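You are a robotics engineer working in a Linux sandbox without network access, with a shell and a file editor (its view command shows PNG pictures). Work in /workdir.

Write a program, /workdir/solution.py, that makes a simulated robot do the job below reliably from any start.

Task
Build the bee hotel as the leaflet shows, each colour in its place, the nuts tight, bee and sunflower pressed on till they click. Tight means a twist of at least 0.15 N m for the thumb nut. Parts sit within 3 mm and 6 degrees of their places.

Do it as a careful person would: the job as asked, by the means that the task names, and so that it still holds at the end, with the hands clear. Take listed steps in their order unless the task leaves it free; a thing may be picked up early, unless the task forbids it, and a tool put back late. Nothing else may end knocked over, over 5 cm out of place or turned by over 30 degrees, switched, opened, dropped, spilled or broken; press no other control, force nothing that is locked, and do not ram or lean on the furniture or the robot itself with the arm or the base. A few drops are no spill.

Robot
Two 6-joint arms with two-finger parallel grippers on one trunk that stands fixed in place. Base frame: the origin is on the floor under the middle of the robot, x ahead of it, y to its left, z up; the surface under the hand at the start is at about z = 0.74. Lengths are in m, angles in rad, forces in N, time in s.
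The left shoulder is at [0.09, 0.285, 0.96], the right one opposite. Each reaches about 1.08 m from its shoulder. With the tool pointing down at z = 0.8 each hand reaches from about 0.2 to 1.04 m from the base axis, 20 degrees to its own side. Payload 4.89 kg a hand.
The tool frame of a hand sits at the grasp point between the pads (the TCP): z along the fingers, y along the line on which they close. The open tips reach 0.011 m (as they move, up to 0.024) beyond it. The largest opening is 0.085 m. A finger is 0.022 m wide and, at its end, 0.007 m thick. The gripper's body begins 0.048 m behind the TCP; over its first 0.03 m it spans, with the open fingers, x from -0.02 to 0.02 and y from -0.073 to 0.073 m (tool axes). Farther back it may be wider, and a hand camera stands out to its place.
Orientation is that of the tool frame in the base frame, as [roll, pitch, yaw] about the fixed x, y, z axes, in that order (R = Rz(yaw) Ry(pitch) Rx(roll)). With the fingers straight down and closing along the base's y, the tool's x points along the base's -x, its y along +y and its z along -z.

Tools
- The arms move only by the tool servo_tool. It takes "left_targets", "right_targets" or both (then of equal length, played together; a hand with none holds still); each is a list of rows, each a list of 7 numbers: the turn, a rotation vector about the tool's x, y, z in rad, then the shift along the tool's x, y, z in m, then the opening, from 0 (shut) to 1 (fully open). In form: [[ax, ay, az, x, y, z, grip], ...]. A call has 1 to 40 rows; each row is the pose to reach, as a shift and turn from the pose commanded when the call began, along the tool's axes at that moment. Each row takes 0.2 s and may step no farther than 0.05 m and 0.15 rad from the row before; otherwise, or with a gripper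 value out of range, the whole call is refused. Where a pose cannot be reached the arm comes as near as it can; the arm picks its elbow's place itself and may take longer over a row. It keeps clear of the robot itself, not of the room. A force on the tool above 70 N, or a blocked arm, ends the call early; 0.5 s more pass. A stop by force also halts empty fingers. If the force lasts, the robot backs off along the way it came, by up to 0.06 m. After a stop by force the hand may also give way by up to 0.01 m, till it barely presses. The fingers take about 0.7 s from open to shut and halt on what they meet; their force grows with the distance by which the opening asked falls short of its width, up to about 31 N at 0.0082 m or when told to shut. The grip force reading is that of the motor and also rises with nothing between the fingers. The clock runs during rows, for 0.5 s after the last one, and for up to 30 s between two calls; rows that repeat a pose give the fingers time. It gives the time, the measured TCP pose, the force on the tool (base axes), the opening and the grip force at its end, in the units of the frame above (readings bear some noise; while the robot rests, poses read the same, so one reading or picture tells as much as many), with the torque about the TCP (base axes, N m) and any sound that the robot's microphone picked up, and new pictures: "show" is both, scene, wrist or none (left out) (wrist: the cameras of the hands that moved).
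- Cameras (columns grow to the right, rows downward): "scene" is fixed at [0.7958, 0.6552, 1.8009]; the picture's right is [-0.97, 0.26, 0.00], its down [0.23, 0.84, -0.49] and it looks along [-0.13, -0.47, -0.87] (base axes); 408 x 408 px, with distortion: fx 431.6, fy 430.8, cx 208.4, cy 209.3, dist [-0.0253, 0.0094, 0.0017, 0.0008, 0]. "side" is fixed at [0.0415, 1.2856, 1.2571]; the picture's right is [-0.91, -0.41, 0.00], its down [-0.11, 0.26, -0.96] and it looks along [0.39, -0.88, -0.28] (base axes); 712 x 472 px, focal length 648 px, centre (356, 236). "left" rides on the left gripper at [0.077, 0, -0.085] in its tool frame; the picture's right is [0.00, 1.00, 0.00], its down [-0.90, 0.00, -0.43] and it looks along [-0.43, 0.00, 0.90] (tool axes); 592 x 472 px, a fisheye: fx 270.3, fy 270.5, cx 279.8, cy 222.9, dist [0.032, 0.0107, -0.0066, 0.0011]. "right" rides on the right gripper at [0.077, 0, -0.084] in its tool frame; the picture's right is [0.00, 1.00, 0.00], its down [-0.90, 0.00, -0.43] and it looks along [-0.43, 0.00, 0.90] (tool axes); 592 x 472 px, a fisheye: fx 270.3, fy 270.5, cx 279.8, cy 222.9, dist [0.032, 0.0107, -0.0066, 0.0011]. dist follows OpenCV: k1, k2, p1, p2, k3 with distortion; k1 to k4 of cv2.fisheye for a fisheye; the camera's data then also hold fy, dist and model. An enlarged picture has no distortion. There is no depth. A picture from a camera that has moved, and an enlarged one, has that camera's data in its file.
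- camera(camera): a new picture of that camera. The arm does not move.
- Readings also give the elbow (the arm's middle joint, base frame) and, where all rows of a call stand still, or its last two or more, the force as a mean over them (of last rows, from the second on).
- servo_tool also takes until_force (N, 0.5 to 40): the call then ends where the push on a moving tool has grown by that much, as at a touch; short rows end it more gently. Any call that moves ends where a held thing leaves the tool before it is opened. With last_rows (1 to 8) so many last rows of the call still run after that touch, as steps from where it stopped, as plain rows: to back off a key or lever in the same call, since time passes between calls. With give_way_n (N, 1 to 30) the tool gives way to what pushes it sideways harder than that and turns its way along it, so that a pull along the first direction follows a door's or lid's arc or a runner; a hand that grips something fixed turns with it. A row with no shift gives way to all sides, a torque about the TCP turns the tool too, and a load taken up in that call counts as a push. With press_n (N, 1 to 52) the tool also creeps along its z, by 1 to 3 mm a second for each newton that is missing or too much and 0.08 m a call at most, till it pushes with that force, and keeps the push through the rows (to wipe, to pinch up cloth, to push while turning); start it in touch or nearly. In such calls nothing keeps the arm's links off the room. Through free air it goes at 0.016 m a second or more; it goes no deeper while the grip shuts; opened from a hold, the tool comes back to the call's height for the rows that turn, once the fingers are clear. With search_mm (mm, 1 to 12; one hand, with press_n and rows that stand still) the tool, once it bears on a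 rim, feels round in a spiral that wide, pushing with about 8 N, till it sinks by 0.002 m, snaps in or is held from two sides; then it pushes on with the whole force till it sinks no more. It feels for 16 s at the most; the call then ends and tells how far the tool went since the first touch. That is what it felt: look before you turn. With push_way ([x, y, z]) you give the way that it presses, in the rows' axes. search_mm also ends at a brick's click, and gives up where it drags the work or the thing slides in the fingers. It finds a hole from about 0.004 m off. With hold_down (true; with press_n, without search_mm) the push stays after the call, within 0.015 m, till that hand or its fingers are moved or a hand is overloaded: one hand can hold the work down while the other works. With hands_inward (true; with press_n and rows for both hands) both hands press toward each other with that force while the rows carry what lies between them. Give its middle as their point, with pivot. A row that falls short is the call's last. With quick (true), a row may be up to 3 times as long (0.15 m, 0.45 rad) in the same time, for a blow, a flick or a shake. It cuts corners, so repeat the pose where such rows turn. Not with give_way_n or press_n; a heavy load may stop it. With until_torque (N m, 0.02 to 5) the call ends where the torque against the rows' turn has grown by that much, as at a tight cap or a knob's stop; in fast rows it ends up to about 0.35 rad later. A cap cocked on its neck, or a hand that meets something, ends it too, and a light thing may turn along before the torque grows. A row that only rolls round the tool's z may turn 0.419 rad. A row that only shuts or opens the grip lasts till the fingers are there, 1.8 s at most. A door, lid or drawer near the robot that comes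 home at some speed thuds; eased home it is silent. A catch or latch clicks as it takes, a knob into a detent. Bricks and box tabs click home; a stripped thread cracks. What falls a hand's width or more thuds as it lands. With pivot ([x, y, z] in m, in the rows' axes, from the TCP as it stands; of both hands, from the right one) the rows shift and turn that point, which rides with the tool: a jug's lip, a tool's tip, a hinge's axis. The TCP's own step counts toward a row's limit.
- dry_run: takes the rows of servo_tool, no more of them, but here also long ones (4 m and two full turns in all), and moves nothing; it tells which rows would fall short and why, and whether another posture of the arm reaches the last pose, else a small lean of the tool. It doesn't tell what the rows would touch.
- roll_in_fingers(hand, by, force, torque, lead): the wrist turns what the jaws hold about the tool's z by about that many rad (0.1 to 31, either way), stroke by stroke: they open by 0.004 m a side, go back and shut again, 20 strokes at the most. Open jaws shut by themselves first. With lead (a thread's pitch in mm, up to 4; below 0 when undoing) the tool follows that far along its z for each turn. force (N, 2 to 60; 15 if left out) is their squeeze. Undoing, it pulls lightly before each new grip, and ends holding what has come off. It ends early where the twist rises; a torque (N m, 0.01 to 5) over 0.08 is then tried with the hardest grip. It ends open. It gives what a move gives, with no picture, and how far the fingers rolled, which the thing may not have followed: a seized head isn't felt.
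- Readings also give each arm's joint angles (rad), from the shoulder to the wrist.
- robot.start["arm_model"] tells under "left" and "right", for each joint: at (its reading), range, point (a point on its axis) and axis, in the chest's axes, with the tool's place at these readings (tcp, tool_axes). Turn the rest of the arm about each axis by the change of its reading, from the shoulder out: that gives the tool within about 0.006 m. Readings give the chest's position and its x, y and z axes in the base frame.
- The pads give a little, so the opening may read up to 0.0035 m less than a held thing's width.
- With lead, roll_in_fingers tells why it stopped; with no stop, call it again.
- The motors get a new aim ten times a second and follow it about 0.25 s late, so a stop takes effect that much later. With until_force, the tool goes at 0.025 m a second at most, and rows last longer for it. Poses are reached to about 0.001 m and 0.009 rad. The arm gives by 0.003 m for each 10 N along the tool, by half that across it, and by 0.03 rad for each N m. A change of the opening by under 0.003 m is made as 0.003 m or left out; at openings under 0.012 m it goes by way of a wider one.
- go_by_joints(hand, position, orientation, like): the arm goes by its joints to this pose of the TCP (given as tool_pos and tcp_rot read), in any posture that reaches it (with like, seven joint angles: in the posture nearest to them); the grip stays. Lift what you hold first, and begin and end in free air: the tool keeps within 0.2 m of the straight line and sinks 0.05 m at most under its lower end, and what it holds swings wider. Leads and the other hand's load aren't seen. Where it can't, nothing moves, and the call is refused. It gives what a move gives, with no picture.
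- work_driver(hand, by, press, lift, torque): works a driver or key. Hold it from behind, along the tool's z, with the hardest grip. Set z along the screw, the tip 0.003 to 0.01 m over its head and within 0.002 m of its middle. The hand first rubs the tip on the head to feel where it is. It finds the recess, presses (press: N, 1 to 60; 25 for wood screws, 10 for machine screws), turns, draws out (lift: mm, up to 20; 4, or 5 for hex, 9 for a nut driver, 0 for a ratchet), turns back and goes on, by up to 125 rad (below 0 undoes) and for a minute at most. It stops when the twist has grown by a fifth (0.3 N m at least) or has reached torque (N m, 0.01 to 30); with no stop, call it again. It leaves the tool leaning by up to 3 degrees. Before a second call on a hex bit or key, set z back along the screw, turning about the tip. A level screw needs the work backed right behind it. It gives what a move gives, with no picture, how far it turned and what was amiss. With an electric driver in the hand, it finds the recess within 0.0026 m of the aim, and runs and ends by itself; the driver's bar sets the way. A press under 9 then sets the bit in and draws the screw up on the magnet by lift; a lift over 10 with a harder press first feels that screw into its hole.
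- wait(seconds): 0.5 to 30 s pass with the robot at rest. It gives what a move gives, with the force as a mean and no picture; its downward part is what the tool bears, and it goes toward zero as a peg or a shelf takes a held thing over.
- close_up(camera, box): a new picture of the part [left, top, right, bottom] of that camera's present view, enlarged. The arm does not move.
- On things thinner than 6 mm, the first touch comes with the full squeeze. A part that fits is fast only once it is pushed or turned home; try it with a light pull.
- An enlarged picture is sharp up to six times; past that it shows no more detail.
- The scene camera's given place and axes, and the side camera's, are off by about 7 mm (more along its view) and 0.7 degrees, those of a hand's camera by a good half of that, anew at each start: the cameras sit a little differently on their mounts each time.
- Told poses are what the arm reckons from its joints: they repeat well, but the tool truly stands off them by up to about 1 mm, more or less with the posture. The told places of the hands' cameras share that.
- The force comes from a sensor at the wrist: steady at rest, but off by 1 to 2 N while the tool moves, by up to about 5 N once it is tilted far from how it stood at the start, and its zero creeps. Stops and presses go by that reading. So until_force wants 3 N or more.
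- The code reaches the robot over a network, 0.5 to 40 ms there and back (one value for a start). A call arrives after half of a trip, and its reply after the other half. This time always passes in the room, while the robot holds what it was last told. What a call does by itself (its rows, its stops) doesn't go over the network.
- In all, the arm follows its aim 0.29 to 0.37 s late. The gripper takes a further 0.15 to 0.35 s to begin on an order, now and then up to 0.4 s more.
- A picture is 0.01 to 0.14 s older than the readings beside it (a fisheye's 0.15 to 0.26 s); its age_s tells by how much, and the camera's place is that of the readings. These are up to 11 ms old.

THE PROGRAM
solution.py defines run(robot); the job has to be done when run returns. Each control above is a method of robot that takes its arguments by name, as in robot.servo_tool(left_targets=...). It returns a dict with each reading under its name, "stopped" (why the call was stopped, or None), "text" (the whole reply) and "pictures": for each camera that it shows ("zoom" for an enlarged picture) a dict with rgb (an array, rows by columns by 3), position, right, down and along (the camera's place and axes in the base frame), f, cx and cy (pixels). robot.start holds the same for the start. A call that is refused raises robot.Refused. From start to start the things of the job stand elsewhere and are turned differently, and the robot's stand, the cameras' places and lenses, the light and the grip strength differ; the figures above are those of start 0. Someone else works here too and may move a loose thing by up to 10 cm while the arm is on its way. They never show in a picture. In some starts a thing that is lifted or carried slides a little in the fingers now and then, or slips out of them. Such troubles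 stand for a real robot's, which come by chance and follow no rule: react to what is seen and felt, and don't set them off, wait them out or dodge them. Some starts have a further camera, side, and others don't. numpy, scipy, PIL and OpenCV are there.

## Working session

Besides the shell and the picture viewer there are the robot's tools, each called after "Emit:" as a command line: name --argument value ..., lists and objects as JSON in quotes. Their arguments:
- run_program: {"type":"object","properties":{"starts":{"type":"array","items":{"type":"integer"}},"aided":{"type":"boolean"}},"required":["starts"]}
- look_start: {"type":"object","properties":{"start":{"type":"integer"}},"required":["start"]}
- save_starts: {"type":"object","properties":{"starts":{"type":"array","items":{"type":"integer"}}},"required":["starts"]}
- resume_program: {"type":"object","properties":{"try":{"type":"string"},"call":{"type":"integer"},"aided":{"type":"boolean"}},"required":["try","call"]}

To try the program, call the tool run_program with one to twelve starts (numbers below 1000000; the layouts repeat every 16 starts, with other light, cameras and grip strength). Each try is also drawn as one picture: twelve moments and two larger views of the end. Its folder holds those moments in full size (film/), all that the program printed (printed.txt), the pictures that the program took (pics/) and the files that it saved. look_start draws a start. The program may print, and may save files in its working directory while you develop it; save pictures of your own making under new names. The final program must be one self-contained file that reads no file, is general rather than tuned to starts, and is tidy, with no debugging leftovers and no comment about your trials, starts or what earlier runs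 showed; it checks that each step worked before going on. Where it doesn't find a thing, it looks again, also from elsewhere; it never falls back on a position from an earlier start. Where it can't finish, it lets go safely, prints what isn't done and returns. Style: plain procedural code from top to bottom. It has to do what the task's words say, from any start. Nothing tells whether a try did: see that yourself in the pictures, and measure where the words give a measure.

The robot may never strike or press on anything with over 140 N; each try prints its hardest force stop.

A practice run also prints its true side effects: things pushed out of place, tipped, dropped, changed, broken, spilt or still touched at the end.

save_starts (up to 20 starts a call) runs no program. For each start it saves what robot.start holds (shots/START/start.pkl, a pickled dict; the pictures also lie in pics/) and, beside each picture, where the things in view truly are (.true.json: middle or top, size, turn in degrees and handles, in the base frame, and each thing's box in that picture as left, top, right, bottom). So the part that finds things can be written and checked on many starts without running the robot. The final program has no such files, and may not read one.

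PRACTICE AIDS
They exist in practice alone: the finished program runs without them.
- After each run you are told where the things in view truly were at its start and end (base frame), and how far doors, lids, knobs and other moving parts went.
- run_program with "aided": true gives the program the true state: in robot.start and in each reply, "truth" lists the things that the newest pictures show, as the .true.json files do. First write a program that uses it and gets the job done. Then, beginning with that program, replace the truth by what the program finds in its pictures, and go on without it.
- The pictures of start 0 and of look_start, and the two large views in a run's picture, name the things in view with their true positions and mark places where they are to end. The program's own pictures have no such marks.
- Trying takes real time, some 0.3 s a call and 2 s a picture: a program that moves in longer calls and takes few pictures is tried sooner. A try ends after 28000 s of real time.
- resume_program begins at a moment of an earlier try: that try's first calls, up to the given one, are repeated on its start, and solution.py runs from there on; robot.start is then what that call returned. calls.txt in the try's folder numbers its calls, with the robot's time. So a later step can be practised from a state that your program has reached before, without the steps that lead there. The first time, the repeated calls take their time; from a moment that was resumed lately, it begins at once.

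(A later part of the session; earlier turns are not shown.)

```bash
cd /workdir/dev/src; cat 50_look.py 60_handle.py
```

```text
# ---------------------------------------------------------------- looking

def wide_picture(hand, reply):
    return prepare(reply['pictures'][hand], hand, tool_of(hand), hands[hand]['opening'], load_of(hands[hand]))


def zoom(hand, points):
    """An enlarged picture of these points."""
    lens = hands[hand]['lens']
    pixels = project(dict(lens, told=tool_of(hand) @ inv(lens['tool']) @ lens['told']), points)
    size = np.array(lens['rgb'].shape[1::-1])
    side = np.clip(np.ptp(pixels, axis=0).max() + 12, 96, 400)
    corner = np.clip((pixels.min(0) + pixels.max(0) - side) / 2, 0, size - side - 1)
    reply = call('close_up', camera=hand, box=[int(v) for v in (*corner, *(corner + side))])
    return prepare(reply['pictures']['zoom'], hand, tool_of(hand), hands[hand]['opening'])


def surroundings(thing, margin):
    points = points_of([thing])[::5]
    return np.vstack([points + [x, y, 0] for x in (-margin, margin) for y in (-margin, margin)])


def survey_pictures():
    """Pictures of the whole table, taken from somewhat different places each time."""
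    link['surveys'] += 1
    shift = polar(35 * (link['surveys'] > 1), 130 * link['surveys'])
    pics = []
    for hand, ys in (('left', (370, 90)), ('right', (-170, -450))):
        stops = [(x, y) for y, xs in zip(ys, ((480, 650, 810), (810, 650, 480))) for x in xs]
        for x, y in stops if hand == 'right' else stops[::-1]:
            goal = frame(x + shift[0], y + shift[1], 1065) @ pointing_down(0, 0.25 if x > 800 else 0)
            while not reaches(hand, goal, 5):
                goal = frame(x=-10) @ goal
            travel(hand, goal, None if load_of(hands[hand]) else FULL_OPENING)
            pics.append(wide_picture(hand, call('camera', camera=hand)))
    return pics


# For a search of the table: the size of a cell, the turns to try in degrees, and the least score.
SEARCHES = {
    'table': (10, [0], 0.4), 'leaflet': (5, range(-12, 13, 2), 0.4), 'board': (4, range(0, 360, 6), 0.3),
    'rack': (3, range(-180, 0, 5), 0.3), 'rim': (2, range(0, 60, 6), 0.45), 'slat': (2, range(0, 180, 6), 0.5),
    'cane': (2, [0], 0.33), 'sunflower': (2, [0], 0.45), 'nut': (2, [0], 0.42), 'bee': (2, range(0, 360, 20), 0.25)}

# What lies on the table, the largest first: kind, colour and how many.
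KIT = (('rim', None, 1), ('rack', 'yellow', 1), ('rack', 'white', 1), ('slat', 'yellow', 3), ('slat', 'white', 3),
       ('cane', 'green', 3), ('cane', 'brown', 1), ('cane', 'beige', 3), ('sunflower', None, 1), ('nut', None, 3),
       ('bee', None, 1))


def table_area():
    x, y = first('table')['pose'][:2, 3]
    return x - 370, x + 340, y - 620, y + 620


def find(pics, thing, area, turns=None, avoid=()):
    """Searches the area for a thing, and tells whether it is there; turns count from its known one."""
    cell, all_turns, least = SEARCHES[thing['kind']]
    yaws = np.radians(all_turns) if turns is None else yaw_of(thing['pose']) + np.radians(turns)
    score, pose = match(pics, thing, area, cell, yaws, avoid=avoid)
    print('  find', name_of(thing), round(score, 2), pose[:2, 3].round(), np.degrees(yaw_of(pose)).round())  # dev
    if score > least:
        thing['pose'] = pose
    return score > least


def find_furniture(pics):
    for kind in ('table', 'leaflet', 'board'):
        thing = first(kind) or new_thing(kind)
        if not find(pics, thing, (550, 1000, -350, 200) if kind == 'table' else table_area()):
            raise Trouble(f'the {kind} was not found')
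        things[:] = others_than(thing) + [thing]


def find_parts(pics):
    """Checks the places of the known things, and searches the table for those that are missing."""
    for pic in pics:
        pic['levels'] = {}
    for thing in [thing for thing in things if thing['holder'] is None]:
        if thing['kind'] in ('board', 'rack'):
            find(pics, thing, around(thing['pose'], 130), range(-45, 46, 3))
        elif thing['kind'] in GRIPS and not find(pics, thing, around(thing['pose'], 6), [0]):
            forget(thing)
    for kind, colour, count in KIT:
        for _ in range(count - len(all_like(kind, colour))):
            thing = new_thing(kind, colour)
            new = [thing] + [new_thing('slat', colour, slot, thing) for slot in RACK_SLOTS if kind == 'rack']
            standing = [other for other in things if other['holder'] is None]
            things.extend(new)
            if not find(pics, thing, table_area(), avoid=standing):
                del things[-len(new):]


def spread_views(hand, point, count):
    """Poses from which a hand's camera sees the point, turned and leaning as differently as the arm allows."""
    points, boxes = points_of(resting_things()), gripper_boxes(FULL_OPENING)
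    leans = [(0, 0)] + [polar(lean, bearing) for lean in (0.3, 0.55) for bearing in range(0, 360, 45)]
    poses = [twist([*lean, 0, *point]) @ pointing_down(yaw) @ frame(-25, 0, -185)
             for lean in leans for yaw in np.radians(range(0, 360, 45))]
    poses = [pose for pose in poses if reaches(hand, pose, 12) and clearance(hand, pose, boxes, points) > 30]
    traits = np.array([np.r_[2.5 * pose[:2, 2], pose[:2, 0]] for pose in poses])
    chosen = [0] if poses else []
    while 0 < len(chosen) < min(count, len(poses)):
        chosen.append(norm(traits[:, None] - traits[chosen], axis=2).min(1).argmax())
    return sorted((poses[k] for k in chosen), key=lambda pose: posture(hand, pose)[2])


def calibrate(hand):
    """Finds how a hand's camera sits on its mount, from views of the board."""
    board, seen = first('board'), []
    for view in spread_views(hand, board['pose'][:3, 3] + 30 * UP, 6):
        travel(hand, view, FULL_OPENING)
        pic = zoom(hand, surroundings(board, 6))
        yaws = yaw_of(board['pose']) + np.radians(range(-6, 7, 2))
        pose = match([pic], board, around(board['pose'], 25), 1.5, yaws)[1]
        pose, share, hits = measure(pic, board, pose, [.03, .03, .05, 8, 8, 15], (5, 4, 3, 2, 1, 0.6))
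        print('  view share %.2f hits %d' % (share, hits))  # dev
        if share > 0.55 and hits > 200:
            seen.append(observe(pic, board, pose, 0.6))
    if len(seen) < 3:
        raise Trouble(f'the {hand} camera did not see the board well')

    def all_misses(change):
        return np.concatenate([misses(one, board['pose'] @ twist(change[:6]), one['pic']['told'] @ twist(change[6:]))
                               for one in seen])

    change = np.zeros(12)
    for noise in (8, 3, 1):
        change = solve(all_misses, change, [.001, .001, .1, 20, 20, 1, .01, .01, .01, 4, 4, 8], noise)
    print('calibrated', hand, len(seen), change[6:9].round(4), change[9:].round(2), change[:6].round(3), np.median(abs(all_misses(change))).round(3))  # dev
    if np.median(abs(all_misses(change))) > 0.5:
        raise Trouble('the views of the board do not agree')
    camera_error[hand] = twist(change[6:])
    board['pose'] = board['pose'] @ twist(change[:6])
    table_height[hand] = board['pose'][2, 3]


# The turns, in degrees from the known one, that are tried when a part is looked at closely.
CLOSE_TURNS = {'cane': [0], 'nut': [0], 'slat': range(-6, 7, 2), 'board': range(-6, 7, 2),
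               'sunflower': range(-18, 18, 4), 'bee': range(0, 360, 8),
               'rim': [a + b for a in range(0, 360, 60) for b in range(-6, 7, 3)]}


def locate(hand, thing, radius):
    """Measures a resting part that should lie within the radius of its known place."""
    pic = zoom(hand, surroundings(thing, radius))
    known = pose_of(thing)
    base = RACK_SLOTS[0][2, 3] if thing['holder'] else 0.0
    turns = np.radians(CLOSE_TURNS[thing['kind']])
    turning = len(turns) > 1
    score, pose = match([pic], thing, around(known, radius), 1.0, yaw_of(known) + turns, base)
    pose = search(pic, thing, pose, [0, 0, 0.06 * turning, 12 if thing['kind'] == 'slat' else 3, 3, 0])
    pose, share, hits = measure(pic, thing, pose, [0, 0, 0.1 * turning, 2, 2, 0.15])
    print('  locate', name_of(thing), 'score %.2f share %.2f hits %d' % (score, share, hits), (pose - known)[:3, 3].round(2), np.degrees(wrapped(yaw_of(pose) - yaw_of(known))).round(1))  # dev
    if score < 0.4 or share < 0.5 or hits < 15:
        dev_show(pic, 'locate failed')  # dev
        raise Missing(f'the {name_of(thing)} is not where it was')
    set_pose(thing, pose)
    dev_show(pic, 'locate')  # dev


def measure_hotel(hand):
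    """Measures where the board, with all that is fitted to it, stands now."""
    board = first('board')
    pic = zoom(hand, surroundings(board, 3))
    pose = search(pic, board, board['pose'], [0, 0, 0.15, 12, 12, 0])
    pose, share, hits = measure(pic, board, pose, [.002, .002, .03, 3, 3, 0.7], (1.5, 1.0, 1.0))
    print('  hotel share %.2f hits %d' % (share, hits), (pose - board['pose'])[:3, 3].round(2), np.degrees(wrapped(yaw_of(pose) - yaw_of(board['pose']))).round(2), pose[:2, 2].round(4))  # dev
    if share < 0.66 or hits < 40:
        dev_show(pic, 'hotel failed')  # dev
        raise Missing('the board is not where it was')
    board['pose'] = frame(*pose[:3, 3], yaw_of(pose))
    dev_show(pic, 'hotel')  # dev


def measure_in_hand(hand, thing):
    """Measures how a part sits between the pads, where it may have slid or turned."""
    pic = zoom(hand, surroundings(thing, 4))
    axes = tool_of(hand) @ frame(z=fingertip_reach(hands[hand]['opening']) - 6)
    sag = 0.02 if thing['kind'] == 'rim' else 0.004
    for spans in ([0, 0.15, 0, 6, 1.5, 6], [0, 0.5, 0, 14, 0.8, 14]):
        pose = search(pic, thing, pose_of(thing), spans, axes)
        pose, share, hits = measure(pic, thing, pose, [sag, .03, .006, 1, .5, 1], axes=axes)
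        change = inv(axes) @ pose @ inv(pose_of(thing)) @ axes  # dev
        print('  in hand share %.2f hits %d' % (share, hits), change[:3, 3].round(2), Rotation.from_matrix(change[:3, :3]).as_rotvec().round(4))  # dev
        if share > 0.7 and hits > 15:
            set_pose(thing, pose)
            dev_show(pic, 'inhand')  # dev
            return True
    dev_show(pic, 'inhand failed')  # dev
    return False


def height_over_place(hand, thing):
    """Measures how far a part on the board stands above its place; gives None where it is not seen."""
    pic = zoom(hand, surroundings(thing, 8))
    known = pose_of(thing)
    for spans in ([0, 0, 0, 1.5, 1.5, 3], [0, 0, 0, 1.5, 1.5, 25]):
        pose, share, hits = measure(pic, thing, search(pic, thing, known, spans), [.01, .01, .01, .7, .7, 2])
        print('  fitted share %.2f hits %d' % (share, hits), (inv(known) @ pose)[:3, 3].round(2))  # dev
        if share > 0.6 and hits > 15:
            dev_show(pic, 'fitted')  # dev
            return pose[2, 3] - known[2, 3]
    dev_show(pic, 'fitted failed')  # dev
    return None


# ---------------------------------------------------------------- handling a part

def grips(hand, thing):
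    return abs(hands[hand]['opening'] - GRIPS[thing['kind']]['width'] + 0.4) < 3


def grasp(plan):
    """Looks at a thing from above and again from close by, and shuts the fingers on it."""
    hand, thing = plan['hand'], plan['thing']
    grip, known = GRIPS[thing['kind']], pose_of(thing)
    depth = depth_of(thing)
    print('pick', name_of(thing), hand, plan['tilt'], round(plan['cost'], 1), plan.get('direct'), known[:2, 3].round())  # dev
    travel(hand, raised(known @ plan['grasp'], depth + HOVER), grip['width'] + grip['spare'])
    locate(hand, thing, 12)
    if abs(wrapped(yaw_of(pose_of(thing)) - yaw_of(known))) > 0.2:
        return False
    move(hand, raised(pose_of(thing) @ plan['grasp'], depth + 6), 5.0)
    locate(hand, thing, 4)
    if move(hand, pose_of(thing) @ plan['grasp'], 4.0, until_force=6)['stopped']:
        raise Missing(f'the fingers met something beside the {name_of(thing)}')
    reply = set_opening(hand, 0)
    print('  shut %.1f' % hands[hand]['opening'], reply[hand + '_grip_force'], hands[hand]['force'], (tool_of(hand) - pose_of(thing) @ plan['grasp'])[:3, 3].round(2))  # dev
    if not grips(hand, thing):
        raise Missing(f'the fingers missed the {name_of(thing)}')
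    return True


def lift(plan):
    """Takes up the part that the fingers have shut on."""
    hand, thing = plan['hand'], plan['thing']
    held = inv(tool_of(hand)) @ pose_of(thing)
    held[1, 3] = inv(plan['grasp'])[1, 3]
    thing.update(holder=hands[hand], pose=held, plan=plan)
    if move(hand, raised(tool_of(hand), 20), 5.0)['stopped'] or not grips(hand, thing):
        raise Trouble(f'the {name_of(thing)} did not come up')


def tool_for(thing, pose):
    return pose @ inv(thing['pose'])


def lower(hand, thing, target, mouth, end):
    """Lowers a held part toward the target until it touches, slowly at the mouth and at the end.

    Heights count from the target; it returns the height that the part got to."""
    for stages in ([(mouth + 4, 4.0)], [(max(mouth - 3, end), 1.2), (min(mouth - 3, end + 4), 4.0), (end, 1.2)]):
        height = pose_of(thing)[2, 3] - target[2, 3]
        poses = between(hand, tool_of(hand), tool_for(thing, raised(target, height - 1.2)), 4.0)
        for goal, step in stages:
            if end <= goal < height - 2:
                poses += between(hand, poses[-1], tool_for(thing, raised(target, goal)), step + 0.4)
                height = goal
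        reply = play(hand, poses, until_force=5)
        print('  lowered', bool(reply['stopped']), (pose_of(thing) - target)[:3, 3].round(2), hands[hand]['force'])  # dev
        if reply['stopped']:
            break
    if not grips(hand, thing):
        raise Trouble(f'the {name_of(thing)} slipped out')
    return pose_of(thing)[2, 3] - target[2, 3]


def let_go(hand, thing):
    """Opens the fingers a little and draws them up until they are clear of the part."""
    set_opening(hand, hands[hand]['opening'] + LETTING_GO)
    move(hand, raised(tool_of(hand), depth_of(thing) + 18), 5.0)


def set_down(hand, thing):
    """Stands a held part on a free spot of the table."""
    points = points_of(resting_things())
    width = GRIPS[thing['kind']]['width'] + LETTING_GO
    spots = [spot @ frame(yaw=turn) for spot in free_spots(thing) for turn in ALL_ROUND]
    costs = [cost_at(hand, tool_for(thing, spot), width, points, CARRY_HEIGHT) for spot in spots]
    if min(costs, default=np.inf) == np.inf:
        raise Trouble(f'there is no free spot for the {name_of(thing)}')
    spot = spots[np.argmin(costs)]
    spot[2, 3] = table_height[hand]
    print('set down', name_of(thing), spot[:3, 3].round())  # dev
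    travel(hand, tool_for(thing, raised(spot, 70)))
    measure_in_hand(hand, thing)
    if lower(hand, thing, spot, 0, -3) > 4:
        raise Missing('something lies on the spot that was free')
    thing.update(holder=None, pose=spot, moves=thing['moves'] + 1)
    let_go(hand, thing)


def within_reach(board_pose):
    """Whether a hand that points straight down gets over every place on the board."""
    return all(any(posture(hand, frame(*(board_pose @ place)[:2, 3], board_pose[2, 3] + 180) @ pointing_down())[1]
                   < LONGEST_STRETCH - 6 for hand in HANDS) for _, _, place in STEPS)


def draw_board_nearer():
    """Slides the board by a stud, as little as will bring all its places within reach."""
    board = first('board')
    points = points_of([thing for thing in resting_things() if thing is not board and thing['holder'] is not board])
    shifts = (frame(*polar(length, bearing)) for length in range(10, 150, 5) for bearing in range(120, 241, 10))
    for shift in shifts:
        target = shift @ board['pose']
        if within_reach(frame(x=10) @ target) and cKDTree(points).query(points_of([dict(board, pose=target)]))[0].min() > 15:
            plan = cheapest_plan(board, [target], TILTS)
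            if plan['cost'] < np.inf:
                break
    else:
        raise Trouble('the board cannot be brought within reach')
    if grasp(plan):
        print('draw board', shift[:2, 3].round())  # dev
        move(plan['hand'], shift @ tool_of(plan['hand']), 3.0, until_force=15)
        board['pose'] = tool_of(plan['hand']) @ inv(plan['grasp'])
        let_go(plan['hand'], board)
        find_parts(survey_pictures())
```

```bash
cd /workdir/dev/src; cat 70_fit.py 80_run.py 90_dev.py; cat ../build.sh ../x3.py ../dg.py
```

```text
# ---------------------------------------------------------------- fitting a part

# For each kind: the height over its place at which it begins to fit, and how near it must come in the fingers.
FITS = {'cane': (30, 24), 'slat': (10, 5), 'rim': (18, 2.5), 'nut': (9, 7.3), 'sunflower': (6, 3), 'bee': (6, 3)}
TIGHT = 0.19                 # N m at the wrist; this leaves a margin for fingertips that rub on the rim


def put_in_place(hand, thing, place):
    """Carries a part over its place and lowers it in; where it sticks, it looks and tries again."""
    board = first('board')
    mouth, near_enough = FITS[thing['kind']]
    height = CARRY_HEIGHT - 8 - place[2, 3]
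    tool = tool_for(thing, board['pose'] @ place)
    if not (reaches(hand, tool, -4) and reaches(hand, raised(tool, height), -4)):
        set_down(hand, thing)
        raise Trouble(f'the {name_of(thing)} has to be taken anew')
    travel(hand, raised(tool, height))
    for offset in ((0, 0), (0, 0), polar(0.9, 0), polar(0.9, 120), polar(0.9, 240)):
        if not grips(hand, thing):
            raise Trouble(f'the {name_of(thing)} slipped out')
        measure_in_hand(hand, thing)
        measure_hotel(hand)
        left = lower(hand, thing, board['pose'] @ frame(*offset) @ place, 66 if thing['colour'] == 'white' else mouth,
                     release_height(thing) or -2.5)
        if left < near_enough:
            thing.update(holder=board, pose=place)
            return left
        move(hand, raised(tool_of(hand), 9), 3.0)
    raise Trouble(f'the {name_of(thing)} does not go in')


def press(hand, force):
    play(hand, [tool_of(hand)] * 12, press_n=force, push_way=[float(v) for v in -tool_of(hand)[2, :3]])


def push_home(hand, thing, force):
    """Presses on a part with the shut fingertips, and returns how far it then stands above its place."""
    tool = pose_of(thing) @ thing['plan']['grasp']
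    lowest_tip = np.array([-11 * np.sign(round(tool[2, 0], 1)), 0, fingertip_reach(0)])
    spot = raised(pose_of(thing) @ thing['plan']['seat'], GRIPS[thing['kind']]['top'])
    tool[:3, 3] += spot[:3, 3] - carried(tool, lowest_tip)
    travel(hand, raised(tool, 35), 0.0)
    touched = move(hand, raised(tool, -5), 2.0, until_force=5)['stopped']
    if touched:
        press(hand, force)
    height = tool_of(hand)[2, 3] - tool[2, 3]
    print('  pushed', bool(touched), round(height, 2), hands[hand]['force'])  # dev
    move(hand, raised(tool_of(hand), 25), 5.0)
    if not touched:
        forget(thing)
        raise Missing(f'the {name_of(thing)} is not in its place')
    return height


def check_seated(hand, thing):
    height = height_over_place(hand, thing)
    if (height is None or height > 1.8) and push_home(hand, thing, 10) > 2.2:
        raise Trouble(f'the {name_of(thing)} does not go home')


def check_clicked(hand, thing):
    for force in (25, 40, None):
        if 'snap' in link['heard'] or 'click' in link['heard']:
            return
        if force:
            push_home(hand, thing, force)
    raise Trouble(f'the {name_of(thing)} does not click')


def run_down(hand, height):
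    """Spins a held nut down to just over the rim, and tells whether it met resistance before that."""
    reply = call('roll_in_fingers', hand=hand, by=float(np.clip(2 * np.pi * (height - 0.8), 3, 31)), lead=1.0, torque=0.1)
    print('  rolled', reply['fingers rolled'], reply['strokes'], reply['stopped'])  # dev
    hands[hand]['asked'] = hands[hand]['opening']
    return bool(reply['stopped'])


def take_hold_of_nut(hand, nut, roll):
    """Looks at a nut on its stud, shuts the fingers on it with the wrist at this roll, and returns its height."""
    def tool_at(height):
        upright = frame(*raised(pose_of(nut), height)[:3, 3])
        return upright @ grasp_at('nut', frame(yaw=posture(hand, upright @ pointing_down())[0] + roll), 0)

    travel(hand, tool_at(32), GRIPS['nut']['width'] + GRIPS['nut']['spare'])
    measure_hotel(hand)
    height = height_over_place(hand, nut)
    if height is None:
        forget(nut)
        raise Missing('the nut is not on its stud')
    blocked = move(hand, tool_at(max(height, 0.0)), 4.0, until_force=6)['stopped']
    if not blocked:
        set_opening(hand, 0)
    if blocked or not grips(hand, nut):
        raise Trouble('the fingers did not get hold of the nut')
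    return height


def tighten(hand, nut):
    """Runs a nut down its stud, and turns it on until the twist stays high.

    For the last turns the hand also presses down, so that the hotel does not turn on the table."""
    twists = []
    for _ in range(10):
        height = take_hold_of_nut(hand, nut, 1.6)
        if height > 1.8 and not run_down(hand, height):
            let_go(hand, nut)
            continue
        set_opening(hand, 0)
        press(hand, 7)
        z0 = tool_of(hand)[2, 3]  # dev
        for _ in range(16):
            reply = call('servo_tool', press_n=7, **{hand + '_targets': [[0, 0, a, 0, 0, 0, 0] for a in (0.1, 0.2)]})
            twists.append(reply[hand + '_torque'][2])
            print(' %.2f/%.1f/%.1f' % (twists[-1], hands[hand]['opening'], tool_of(hand)[2, 3] - z0), end='')  # dev
            tight = len(twists) >= 9 and np.reshape(twists[-9:], (3, 3)).max(1).min() >= TIGHT
            if tight or reply['stopped']:
                break
        print()  # dev
        let_go(hand, nut)
        if tight:
            measure_hotel(hand)
            height = height_over_place(hand, nut)
            if height is not None and height < 1.8:
                return
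    raise Trouble('the nut does not get tight')


def fit(kind, colour, place):
    """Goes on with a step of the leaflet from where it stands, and tells whether it is done."""
    board = first('board')
    parts = [thing for thing in all_like(kind, colour) if not thing['done']]
    if not parts:
        raise Missing(f'no {name_of(new_thing(kind, colour))} is to be seen')
    thing = next((one for one in parts if one['holder'] and one['holder']['kind'] != 'rack'), None)
    if thing is None:
        if not within_reach(board['pose']) and not any(rim['done'] for rim in all_like('rim', None)):
            draw_board_nearer()
            return False
        plan = plan_for(parts, place)
        thing = plan['thing']
        if not grasp(plan):
            return False
        lift(plan)
        if not plan['direct']:
            set_down(plan['hand'], thing)
            return False
    hand, snaps_on = thing['plan']['hand'], kind in ('sunflower', 'bee')
    if thing['holder'] is not board:
        link['heard'] = ''
        height = put_in_place(hand, thing, place @ frame(yaw=thing['plan']['turn']))
        if kind == 'nut':
            run_down(hand, height)
        if snaps_on:
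            press(hand, 20)
        let_go(hand, thing)
    if snaps_on:
        check_clicked(hand, thing)
    if kind == 'nut':
        tighten(hand, thing)
    else:
        check_seated(hand, thing)
    thing['done'] = True
    return True


# ---------------------------------------------------------------- the job

def begin(robot):
    link['robot'] = robot
    take_readings(robot.start)
    for hand, state in hands.items():
        state['shoulder'] = 1000 * (np.array(robot.start['chest position']) + robot.start['arm_model'][hand]['point'][0])
        state['lens'] = wide_picture(hand, robot.start)


def look_round():
    pics = survey_pictures()
    find_furniture(pics)
    for hand in HANDS[::-1]:
        calibrate(hand)
    find_parts(pics)
    return True


def free_hands():
    """Takes both hands up out of the work, and tells whether a part has slipped out of one."""
    slipped = False
    for hand, state in hands.items():
        for thing in load_of(state):
            set_opening(hand, 0)
            if not grips(hand, thing):
                forget(thing)
                slipped = True
        if state['asked'] == 0 and not load_of(state):
            set_opening(hand, state['opening'] + LETTING_GO)
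        move(hand, at_carry_height(hand, tool_of(hand), boxes_with_load(hand)), 8.0)
    return slipped


def persist(action, *arguments):
    """Repeats an action until it is done; after a trouble it frees the hands and, if need be, looks round again."""
    trouble, look_again = None, False
    for _ in range(9):
        try:
            if trouble:
                look_again |= free_hands()
            if look_again:
                find_parts(survey_pictures())
            trouble, look_again = None, False
            if action(*arguments):
                return
        except Trouble as new_trouble:
            trouble = new_trouble
            look_again |= isinstance(trouble, Missing)
            print(f'Trouble: {trouble}.')
            dev_save()  # dev
    raise trouble or Trouble('the step makes no headway')


def withdraw(hand):
    """Stands what a hand still holds on the table, and takes the hand away from the work."""
    try:
        for thing in load_of(hands[hand]):
            set_down(hand, thing)
        park(hand)
    except Trouble as trouble:
        print(f'The {hand} hand stays where it is: {trouble}.')


def run(robot):
    begin(robot)
    steps = list(STEPS)
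    try:
        persist(look_round)
        while steps:
            dev_save()  # dev
            persist(fit, *steps[0])
            steps.pop(0)
        print('The bee hotel is built.')
    except Trouble as trouble:
        print(f'Stopped, as {trouble}. Not done:', ', '.join(name_of(new_thing(*step[:2])) for step in steps))
        with contextlib.suppress(Trouble):
            free_hands()
    for hand in HANDS:
        withdraw(hand)


# ---- practice hooks
import pickle, os, time, copy
DEV = dict(n=0, calls=0, raw=[])
_call = call
def call(control, **arguments):
    reply = _call(control, **arguments)
    DEV['calls'] += 1
    for line in reply['text'].split('\n'):
        if 'sound' in line.lower() or 'hear' in line.lower(): print('    [call %d] %s' % (DEV['calls'], line))
    if reply.get('stopped'): print('    [call %d] stopped: %s' % (DEV['calls'], reply['stopped'].replace('the force on the tool changed by as much as was asked; the commanded pose now lies on the row\'s line, as far along as the tool got', 'touch')))
    return reply
_prepare = prepare
def prepare(raw, hand, tool, opening, load=()):
    pic = _prepare(raw, hand, tool, opening, load)
    DEV['n'] += 1; pic['n'] = DEV['n']
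    light = {h: {k: v for k, v in s.items() if k != 'lens'} for h, s in hands.items()}
    L = [dict(t, plan=t.get('plan') and dict(t['plan'], thing=None), holder=None, held_by=next((h for h in HANDS if t['holder'] is hands[h]), None), holder_at=next((i for i, o in enumerate(things) if o is t['holder']), None)) for t in things]
    pickle.dump(dict(raw=raw, hand=hand, tool=tool, opening=opening, things=L, hands=light, camera_error=camera_error, table_height=table_height, table_tint=table_tint, call=DEV['calls']), open('p%03d.pkl' % DEV['n'], 'wb'))
    return pic
def dev_show(pic, name):
    im = np.ascontiguousarray(pic['rgb'][..., ::-1].astype(np.uint8))
    for t in things:
        if t['kind'] in ('table', 'leaflet') or t['done']: continue
        if norm(pose_of(t)[:2, 3] - pic['tool'][:2, 3]) > 170: continue
        P, _ = edges_in_view(pic, t, pose_of(t))
        if len(P):
            for u in project(pic, carried(pose_of(t), P)):
                if abs(u).max() < 2000: cv2.circle(im, tuple(int(v) for v in np.round(u * 16)), 14, (255, 0, 255), -1, cv2.LINE_AA, 4)
    cv2.putText(im, '%d %s' % (pic['n'], name), (4, 20), 0, .7, (0, 0, 255), 2)
    cv2.imwrite('v%03d.jpg' % pic['n'], im)
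    print('      (v%03d call %d)' % (pic['n'], DEV['calls']))
def dev_save():
    L = [dict(t, plan=t.get('plan') and dict(t['plan'], thing=None), holder=None, held_by=next((h for h in HANDS if t['holder'] is hands[h]), None), holder_at=next((i for i, o in enumerate(things) if o is t['holder']), None)) for t in things]
    pickle.dump(dict(things=L, hands={h: {k: v for k, v in s.items()} for h, s in hands.items()}, camera_error=camera_error, table_height=table_height, table_tint=table_tint), open('state%04d.pkl' % DEV['calls'], 'wb'))
    print('  [state at call %d]' % DEV['calls'])
def dev_load(path):
    D = pickle.load(open(path, 'rb'))
    things[:] = D['things']
    for h in HANDS: hands[h].update(D['hands'][h])
    for t in things:
        t['holder'] = hands[t['held_by']] if t['held_by'] else things[t['holder_at']] if t['holder_at'] is not None else None
    for t in things:
        t.setdefault('moves', 0)
        if t.get('plan'): t['plan']['thing'] = t
    camera_error.update(D['camera_error']); table_height.update(D['table_height']); table_tint.update(D['table_tint'])
    return D
np.set_printoptions(suppress=True, linewidth=200)
#!/bin/bash
# build.sh [dev [extra.py] | final]
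cd /workdir/dev
if [ "$1" = final ]; then cat src/[0-8]*.py | grep -v '# dev$' > ../solution.py
else cat src/[0-9]*.py $2 > ../solution.py; fi
python3 -m py_compile ../solution.py && wc -l ../solution.py; rm -rf ../__pycache__
def knurl_phase(hand, nut):
    pic = zoom(hand, surroundings(nut, 4))
    pose = search(pic, nut, pose_of(nut), [0, 0, 0, 4, 4, 0])
    pose, share, hits = measure(pic, nut, pose, [0, 0, 0, 2, 2, .3]); set_pose(nut, pose)
    a0 = np.arctan2(tool_of(hand)[1, 0], tool_of(hand)[0, 0])
    a = np.linspace(-.785, .785, 240, endpoint=False)
    A, Rr = np.meshgrid(a0 + a, np.linspace(14.2, 11.5, 28))
    P = np.stack([pose[0, 3] + Rr * np.cos(A), pose[1, 3] + Rr * np.sin(A), 0 * A + pose[2, 3] + 12.9], -1)
    strip = sample(pic['rgb'], project(pic, P.reshape(-1, 3)).reshape(28, 240, 2))
    g = norm(np.diff(strip, axis=0), axis=2) ** 3; edge = (g * np.arange(27)[:, None]).sum(0) / g.sum(0)
    c = ((edge - edge.mean()) * np.exp(-24j * a)).mean()
    DEV.setdefault('strips', []).append(strip)
    return np.angle(c) / 24, abs(c)
def roll(hand, by, step, **options):
    n = int(np.ceil(abs(by) / step)); g = hands[hand]['asked'] / 85
    return call('servo_tool', **{hand + '_targets': [[0, 0, by * k / n, 0, 0, 0, g] for k in range(1, n + 1)]}, **options)
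def fine(hand, nut, n, step, force):
    for k in range(n):
        r = roll(hand, step, 0.1, **(dict(press_n=force) if force else {}))
        print('   roll %.2f T %.2f w %.1f z %.1f F %.1f  phase %.3f (%.1f)' % (posture(hand, tool_of(hand))[2], r[hand + '_torque'][2], hands[hand]['opening'], tool_of(hand)[2, 3], hands[hand]['force'][2], *knurl_phase(hand, nut)))
def run(robot):
    begin(robot); look_round(); dev_save()
    place = STEPS[14][2]; board = first('board')
    plan = plan_for(all_like('nut', None), place); hand, nut = plan['hand'], plan['thing']
    grasp(plan); lift(plan); h = put_in_place(hand, nut, place @ frame(yaw=plan['turn']))
    top = 2.5; total = 0
    first_by = posture(hand, tool_of(hand))[2] + top
    for k in range(8):
        by = min(first_by if k == 0 else 2 * top, 36 - total)
        r = roll(hand, by, 0.4, until_torque=0.12); total += by
        print('stroke', k, 'total %.1f' % total, r['time_s'], r['stopped'], r[hand + '_torque'], hands[hand]['force'], tool_of(hand)[:3, 3].round(1), hands[hand]['opening'])
        set_opening(hand, 35); roll(hand, posture(hand, tool_of(hand))[2] - top, 0.4)
        move(hand, raised(tool_of(hand), -by / 6.28))
        set_opening(hand, 0)
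        if r['stopped'] or total >= 36: break
    dev_save(); press(hand, 9)
    fine(hand, nut, 10, 0.1, 9); fine(hand, nut, 36, 0.1, 9)
    let_go(hand, nut); measure_hotel(hand); height_over_place(hand, nut)
    cv2.imwrite('strips.png', cv2.resize(np.vstack(DEV['strips'])[..., ::-1].astype(np.uint8), None, fx=2, fy=.7))
import sys, re, glob
import numpy as np
for d in sys.argv[1:]:
  for f in sorted(glob.glob('/workdir/runs/%s*/printed.txt' % d), key=lambda f: int(re.search(r'start(\d+)', f).group(1))):
    L = open(f).read().split('\n'); print('==', f.split('/')[-2], 'grip', [l.split()[2] for l in L if l.startswith('  shut')][:1])
    pick = ''
    for i, l in enumerate(L):
        nxt = L[i + 1].strip() if i + 1 < len(L) and '(v' in L[i + 1] else ''
        if l.startswith('pick'): pick = ' '.join(l.split()[1:5])
        m = re.search(r'share ([\d.]+) hits (\d+)', l)
        show = False
        if l.startswith(('Trouble', 'Stopped', 'The ', 'draw', 'set down', 'Traceback', '  pushed')) or 'Error' in l or re.match(r' -?\d\.\d\d/', l): show = True
        if 'heard' in l and 'snap' not in l: show = True
        if 'stopped' in l and 'touch' not in l and 'twist at' not in l: show = True
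        if m and not l.startswith('  view') and (float(m.group(1)) < .74 or int(m.group(2)) < 20): show = True
        if l.startswith('  view') and float(m.group(1)) < .7: show = True
        if l.startswith('calibrated') and (float(l.split()[-1]) > .2 or int(l.split()[2]) < 6): show = True
        if l.startswith('  lowered True'):
            z = float(re.search(r'\[(.*?)\]', l).group(1).split()[2])
            if z > (7.3 if 'nut' in pick else 2): show = True
        if l.startswith('  find') and not re.search('table|leaflet', l):
            sc = float(re.search(r' (-?\d\.\d+) \[', l).group(1))
            if sc < .45: show = True
        if re.match(r' -?\d\.\d\d/', l): l = ' tw ' + ' '.join(t.split('/')[0].replace('0.', '.') for t in l.split() if '/' in t) + ' dz ' + [t for t in l.split() if '/' in t][-1].split('/')[2]
        if show: print('  ', l.strip()[:170], nxt, '<' + pick + '>' if not l.startswith((' tw', 'The bee')) else '')
```

```bash
cd /workdir; ls runs | tail -8; grep -v '(v[0-9]' runs/017*/printed.txt | sed -n '28,110p' | cut -c1-200
```

```text
011_start0
012_start0
013_start0
014_start0
015_start0
016_start1
016_start13
017_start1
  find beige cane 0.63 [948. 268.] 0.0
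  find sunflower 0.74 [ 902. -274.] 0.0
  find nut 0.88 [622. 252.] 0.0
  find nut 0.84 [866. 210.] 0.0
  find nut 0.81 [976. 204.] 0.0
  find bee 0.38 [926. -82.] -120.0
  [state at call 53]
pick nut right 0.0 1.4 True [622. 252.]
  locate nut score 1.00 share 0.99 hits 69 [ 1.9  -0.94 -0.51] 0.0
  locate nut score 1.00 share 0.97 hits 68 [ 0.07 -0.05  0.01] 0.0
  shut 25.6 44.1 [ 0.1  0.3 -0.2] [ 0.32 -0.1  -0.35]
  in hand share 1.00 hits 51 [-0.41 -0.01  0.24] [-0.0001  0.0116  0.    ]
  hotel share 0.97 hits 400 [ 2.54  0.45 -0.18] -0.06 [-0.0015  0.0004]
  lowered False [ 0.11  0.33 13.04] [ 0.4  0.6 -1.2]
    [call 66] stopped: stopped in row 8 (right hand): touch
  lowered True [-0.39 -0.12  5.04] [0.7 0.8 0.3]
stroke 0 total 4.0 165.3 None [-0.14, -0.05, -0.01] [ 0.9  1.  -3.8] [781.9 -98.7 852.5] 25.2
stroke 1 total 9.0 175.9 None [-0.16, -0.11, 0.0] [ 0.4  1.8 -0.6] [781.6 -99.  852.1] 26.0
stroke 2 total 14.0 187.7 None [-0.13, -0.09, -0.01] [ 0.7  0.3 -1. ] [781.5 -99.2 851.7] 25.6
stroke 3 total 19.0 199.3 None [-0.25, -0.08, 0.01] [ 0.9  0.5 -0.8] [781.9 -99.1 850.1] 25.6
stroke 4 total 24.0 210.0 None [-0.22, -0.07, -0.04] [-0.7  0.4  0.1] [780.9 -98.7 849.4] 25.6
stroke 5 total 29.0 220.7 None [-0.18, 0.02, 0.01] [ 0.7  0.8 -0.5] [781.8 -98.7 848.7] 25.6
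stroke 6 total 34.0 232.1 None [-0.21, 0.01, -0.02] [ 1.1  0.4 -0.6] [781.7 -99.3 848.3] 26.0
stroke 7 total 36.0 242.0 None [-0.26, -0.05, -0.03] [ 0.9  0.  -0.6] [781.7 -98.7 847.4] 25.2
  [state at call 106]
   roll 2.40 T 0.03 w 25.6 z 847.8 F 8.5  phase -0.026 (1.2)
   roll 2.30 T 0.02 w 25.6 z 847.7 F 8.9  phase -0.015 (1.1)
   roll 2.20 T 0.00 w 25.6 z 847.7 F 8.8  phase -0.020 (1.1)
   roll 2.10 T 0.02 w 25.6 z 847.7 F 9.0  phase -0.019 (1.3)
   roll 2.00 T 0.02 w 25.6 z 847.7 F 9.2  phase -0.014 (1.4)
   roll 1.90 T 0.02 w 25.6 z 847.7 F 8.3  phase -0.014 (1.4)
   roll 1.80 T 0.02 w 25.6 z 847.6 F 7.6  phase -0.011 (1.3)
   roll 1.70 T 0.04 w 25.6 z 847.6 F 10.0  phase -0.012 (1.4)
   roll 1.60 T 0.00 w 25.6 z 847.6 F 9.0  phase -0.011 (1.4)
   roll 1.50 T 0.01 w 25.6 z 847.6 F 8.5  phase -0.014 (1.4)
   roll 1.40 T 0.01 w 25.6 z 847.5 F 8.5  phase -0.015 (1.4)
   roll 1.30 T 0.01 w 25.6 z 847.5 F 8.9  phase -0.011 (1.2)
   roll 1.20 T 0.01 w 25.6 z 847.5 F 8.6  phase -0.011 (1.1)
   roll 1.10 T -0.03 w 25.6 z 847.4 F 8.4  phase -0.007 (1.2)
   roll 1.00 T 0.03 w 25.6 z 847.4 F 10.4  phase -0.003 (1.2)
   roll 0.90 T 0.01 w 25.6 z 847.3 F 8.7  phase -0.003 (1.3)
   roll 0.80 T 0.03 w 25.6 z 847.2 F 8.6  phase -0.000 (1.3)
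   roll 0.70 T 0.07 w 25.6 z 847.2 F 8.7  phase 0.002 (1.3)
   roll 0.60 T 0.12 w 25.6 z 847.2 F 8.8  phase 0.004 (1.2)
   roll 0.50 T 0.16 w 25.6 z 847.2 F 7.4  phase 0.001 (1.3)
   roll 0.41 T 0.18 w 25.6 z 847.2 F 10.5  phase 0.003 (1.3)
   roll 0.31 T 0.23 w 25.6 z 847.2 F 8.4  phase -0.003 (1.2)
   roll 0.20 T 0.35 w 26.0 z 846.9 F 7.9  phase -0.041 (1.0)
   roll 0.11 T 0.28 w 26.0 z 846.7 F 8.7  phase -0.084 (0.9)
   roll 0.01 T 0.14 w 26.0 z 846.2 F 9.3  phase 0.063 (1.0)
   roll -0.10 T 0.06 w 25.6 z 845.5 F 7.3  phase -0.036 (1.0)
   roll -0.20 T 0.25 w 24.8 z 845.2 F 8.0  phase 0.124 (0.8)
   roll -0.30 T 0.32 w 25.2 z 845.0 F 9.2  phase 0.087 (0.9)
   roll -0.40 T 0.28 w 25.2 z 844.7 F 7.3  phase 0.064 (0.9)
   roll -0.49 T 0.36 w 25.2 z 844.5 F 8.9  phase 0.052 (1.0)
   roll -0.59 T 0.38 w 25.6 z 844.4 F 8.6  phase 0.041 (1.0)
   roll -0.70 T 0.41 w 25.6 z 844.3 F 8.9  phase 0.033 (1.1)
   roll -0.79 T 0.36 w 25.6 z 844.1 F 9.8  phase 0.016 (1.1)
   roll -0.89 T 0.31 w 25.6 z 843.9 F 10.0  phase -0.008 (1.0)
   roll -0.99 T 0.20 w 25.6 z 843.6 F 7.4  phase -0.051 (0.9)
   roll -1.10 T 0.24 w 26.0 z 843.3 F 8.3  phase -0.124 (0.9)
   roll -1.20 T 0.16 w 25.6 z 842.8 F 6.7  phase 0.036 (0.9)
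   roll -1.30 T 0.08 w 25.2 z 842.2 F 7.9  phase -0.062 (1.0)
   roll -1.39 T 0.33 w 25.2 z 841.8 F 7.8  phase 0.110 (0.9)
   roll -1.49 T 0.25 w 25.2 z 841.6 F 7.5  phase 0.067 (1.0)
   roll -1.59 T 0.39 w 25.2 z 841.5 F 8.4  phase 0.051 (1.1)
   roll -1.69 T 0.29 w 25.2 z 841.3 F 6.0  phase 0.042 (1.2)
   roll -1.80 T 0.35 w 25.2 z 841.2 F 6.9  phase 0.037 (1.4)
   roll -1.89 T 0.38 w 25.6 z 841.2 F 8.8  phase 0.017 (1.1)
   roll -1.99 T 0.38 w 25.6 z 840.9 F 8.6  phase -0.015 (1.3)
   roll -2.10 T 0.27 w 25.6 z 840.3 F 8.2  phase -0.107 (0.9)
  hotel share 0.14 hits 78 [7.93 0.69 0.23] 0.7 [-0.0001  0.0001]
Traceback (most recent call last):
  File "solution.py", line 1564, in run
    let_go(hand, nut); measure_hotel(hand); height_over_place(hand, nut)
                       ~~~~~~~~~~~~~^^^^^^
  File "solution.py", line 1083, in measure_hotel
    raise Missing('the board is not where it was')
<run_path>.Missing: the board is not where it was
```

```bash
cd /workdir; python3 dev/dg.py 016 | cut -c1-260; ls runs/016_start1/ | grep state
```

```text
== 016_start1 grip ['43.9']
   find bee 0.36 [926. -82.] -120.0  <>
   locate rim score -0.01 share 0.03 hits 6 [-3.12 -4.89 -0.22] -4.0 (v094 call 264) <rim right 0.0 2.7>
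   Trouble: the rim is not where it was.  <rim right 0.0 2.7>
   find rim -0.01 [ 903. -546.] 90.0  <rim right 0.0 2.7>
   find bee 0.33 [926. -82.] -120.0  <rim right 0.0 2.7>
   tw .00 .01 -.01 .00 .00 -.06 -.01 -.02 -.02 .02 -.02 -.01 -.01 -.01 .01 .00 dz -0.8  
   tw -.01 -.01 .01 .00 -.01 -.02 .01 -.01 .01 .00 .01 -.01 .00 -.01 .01 -.01 dz -1.0  
   tw -.01 .00 -.02 -.01 -.01 .00 .00 .04 .10 .19 .27 .40 .28 .09 .38 .35 dz -3.3  
   tw .07 .07 .09 .07 .07 .05 .06 .05 .06 .06 .05 .07 .04 .07 .02 .04 dz -0.7  
   tw .07 .08 .05 .05 .04 .06 .05 .07 .05 .07 .06 .07 .10 .17 .20 .31 dz -0.8  
   tw .37 .45 .42 .27 .26 dz -2.0  
   set down nut [553. 200. 740.]  <nut left 0.3 11.1>
   lowered True [0.34 0.18 8.93] [ 0.6  0.6 -0.8]  <nut right 0.0 2.7>
   tw .02 .01 .01 -.01 .00 .01 -.01 .00 .00 .00 .00 .02 -.01 -.04 .00 -.01 dz -0.8  
   tw -.01 .02 .00 .00 .01 .02 .03 .02 .07 .10 .20 .28 .38 .35 .23 .13 dz -2.9  
   tw .45 dz -0.3  
   The bee hotel is built.  
== 016_start13 grip ['24.5']
   draw board [-69.  12.]  <board right 0.0 0.5>
   set down yellow slat [555. 225. 739.]  <yellow slat left 0.0>
   lowered True [ 1.12  0.54 10.6 ] [-0.5 -0.2  1. ]  <white slat right 0.0>
   lowered True [-0.39 -0.02  6.92] [-0.2 -0.4  0.4]  <white slat right 0.0>
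   lowered True [ 0.06 -0.13  9.01] [-0.3 -1.4  1. ]  <white slat right 0.0>
   tw .02 .01 .03 .03 .04 .03 .03 .03 .04 .08 .13 .20 .31 .18 .06 .08 dz -3.1  
   tw .08 .34 dz -1.9  
   set down nut [603.  25. 739.]  <nut left 0.0 8.8>
   tw .04 .02 .03 .02 .03 .04 .04 .06 .10 .15 .23 .32 .19 .00 .30 .09 dz -3.8  
   tw .18 dz -0.9  
   set down nut [603.  25. 739.]  <nut left 0.3 11.3>
   tw .24 .23 .12 .19 .21 .14 .17 .18 .19 dz -4.3  
   The bee hotel is built.  
state0053.pkl
state0068.pkl
state0083.pkl
state0099.pkl
state0116.pkl
state0132.pkl
state0148.pkl
state0163.pkl
state0178.pkl
state0195.pkl
state0211.pkl
state0227.pkl
state0242.pkl
state0257.pkl
state0264.pkl
state0310.pkl
state0414.pkl
state0507.pkl
state0614.pkl
state0632.pkl
```

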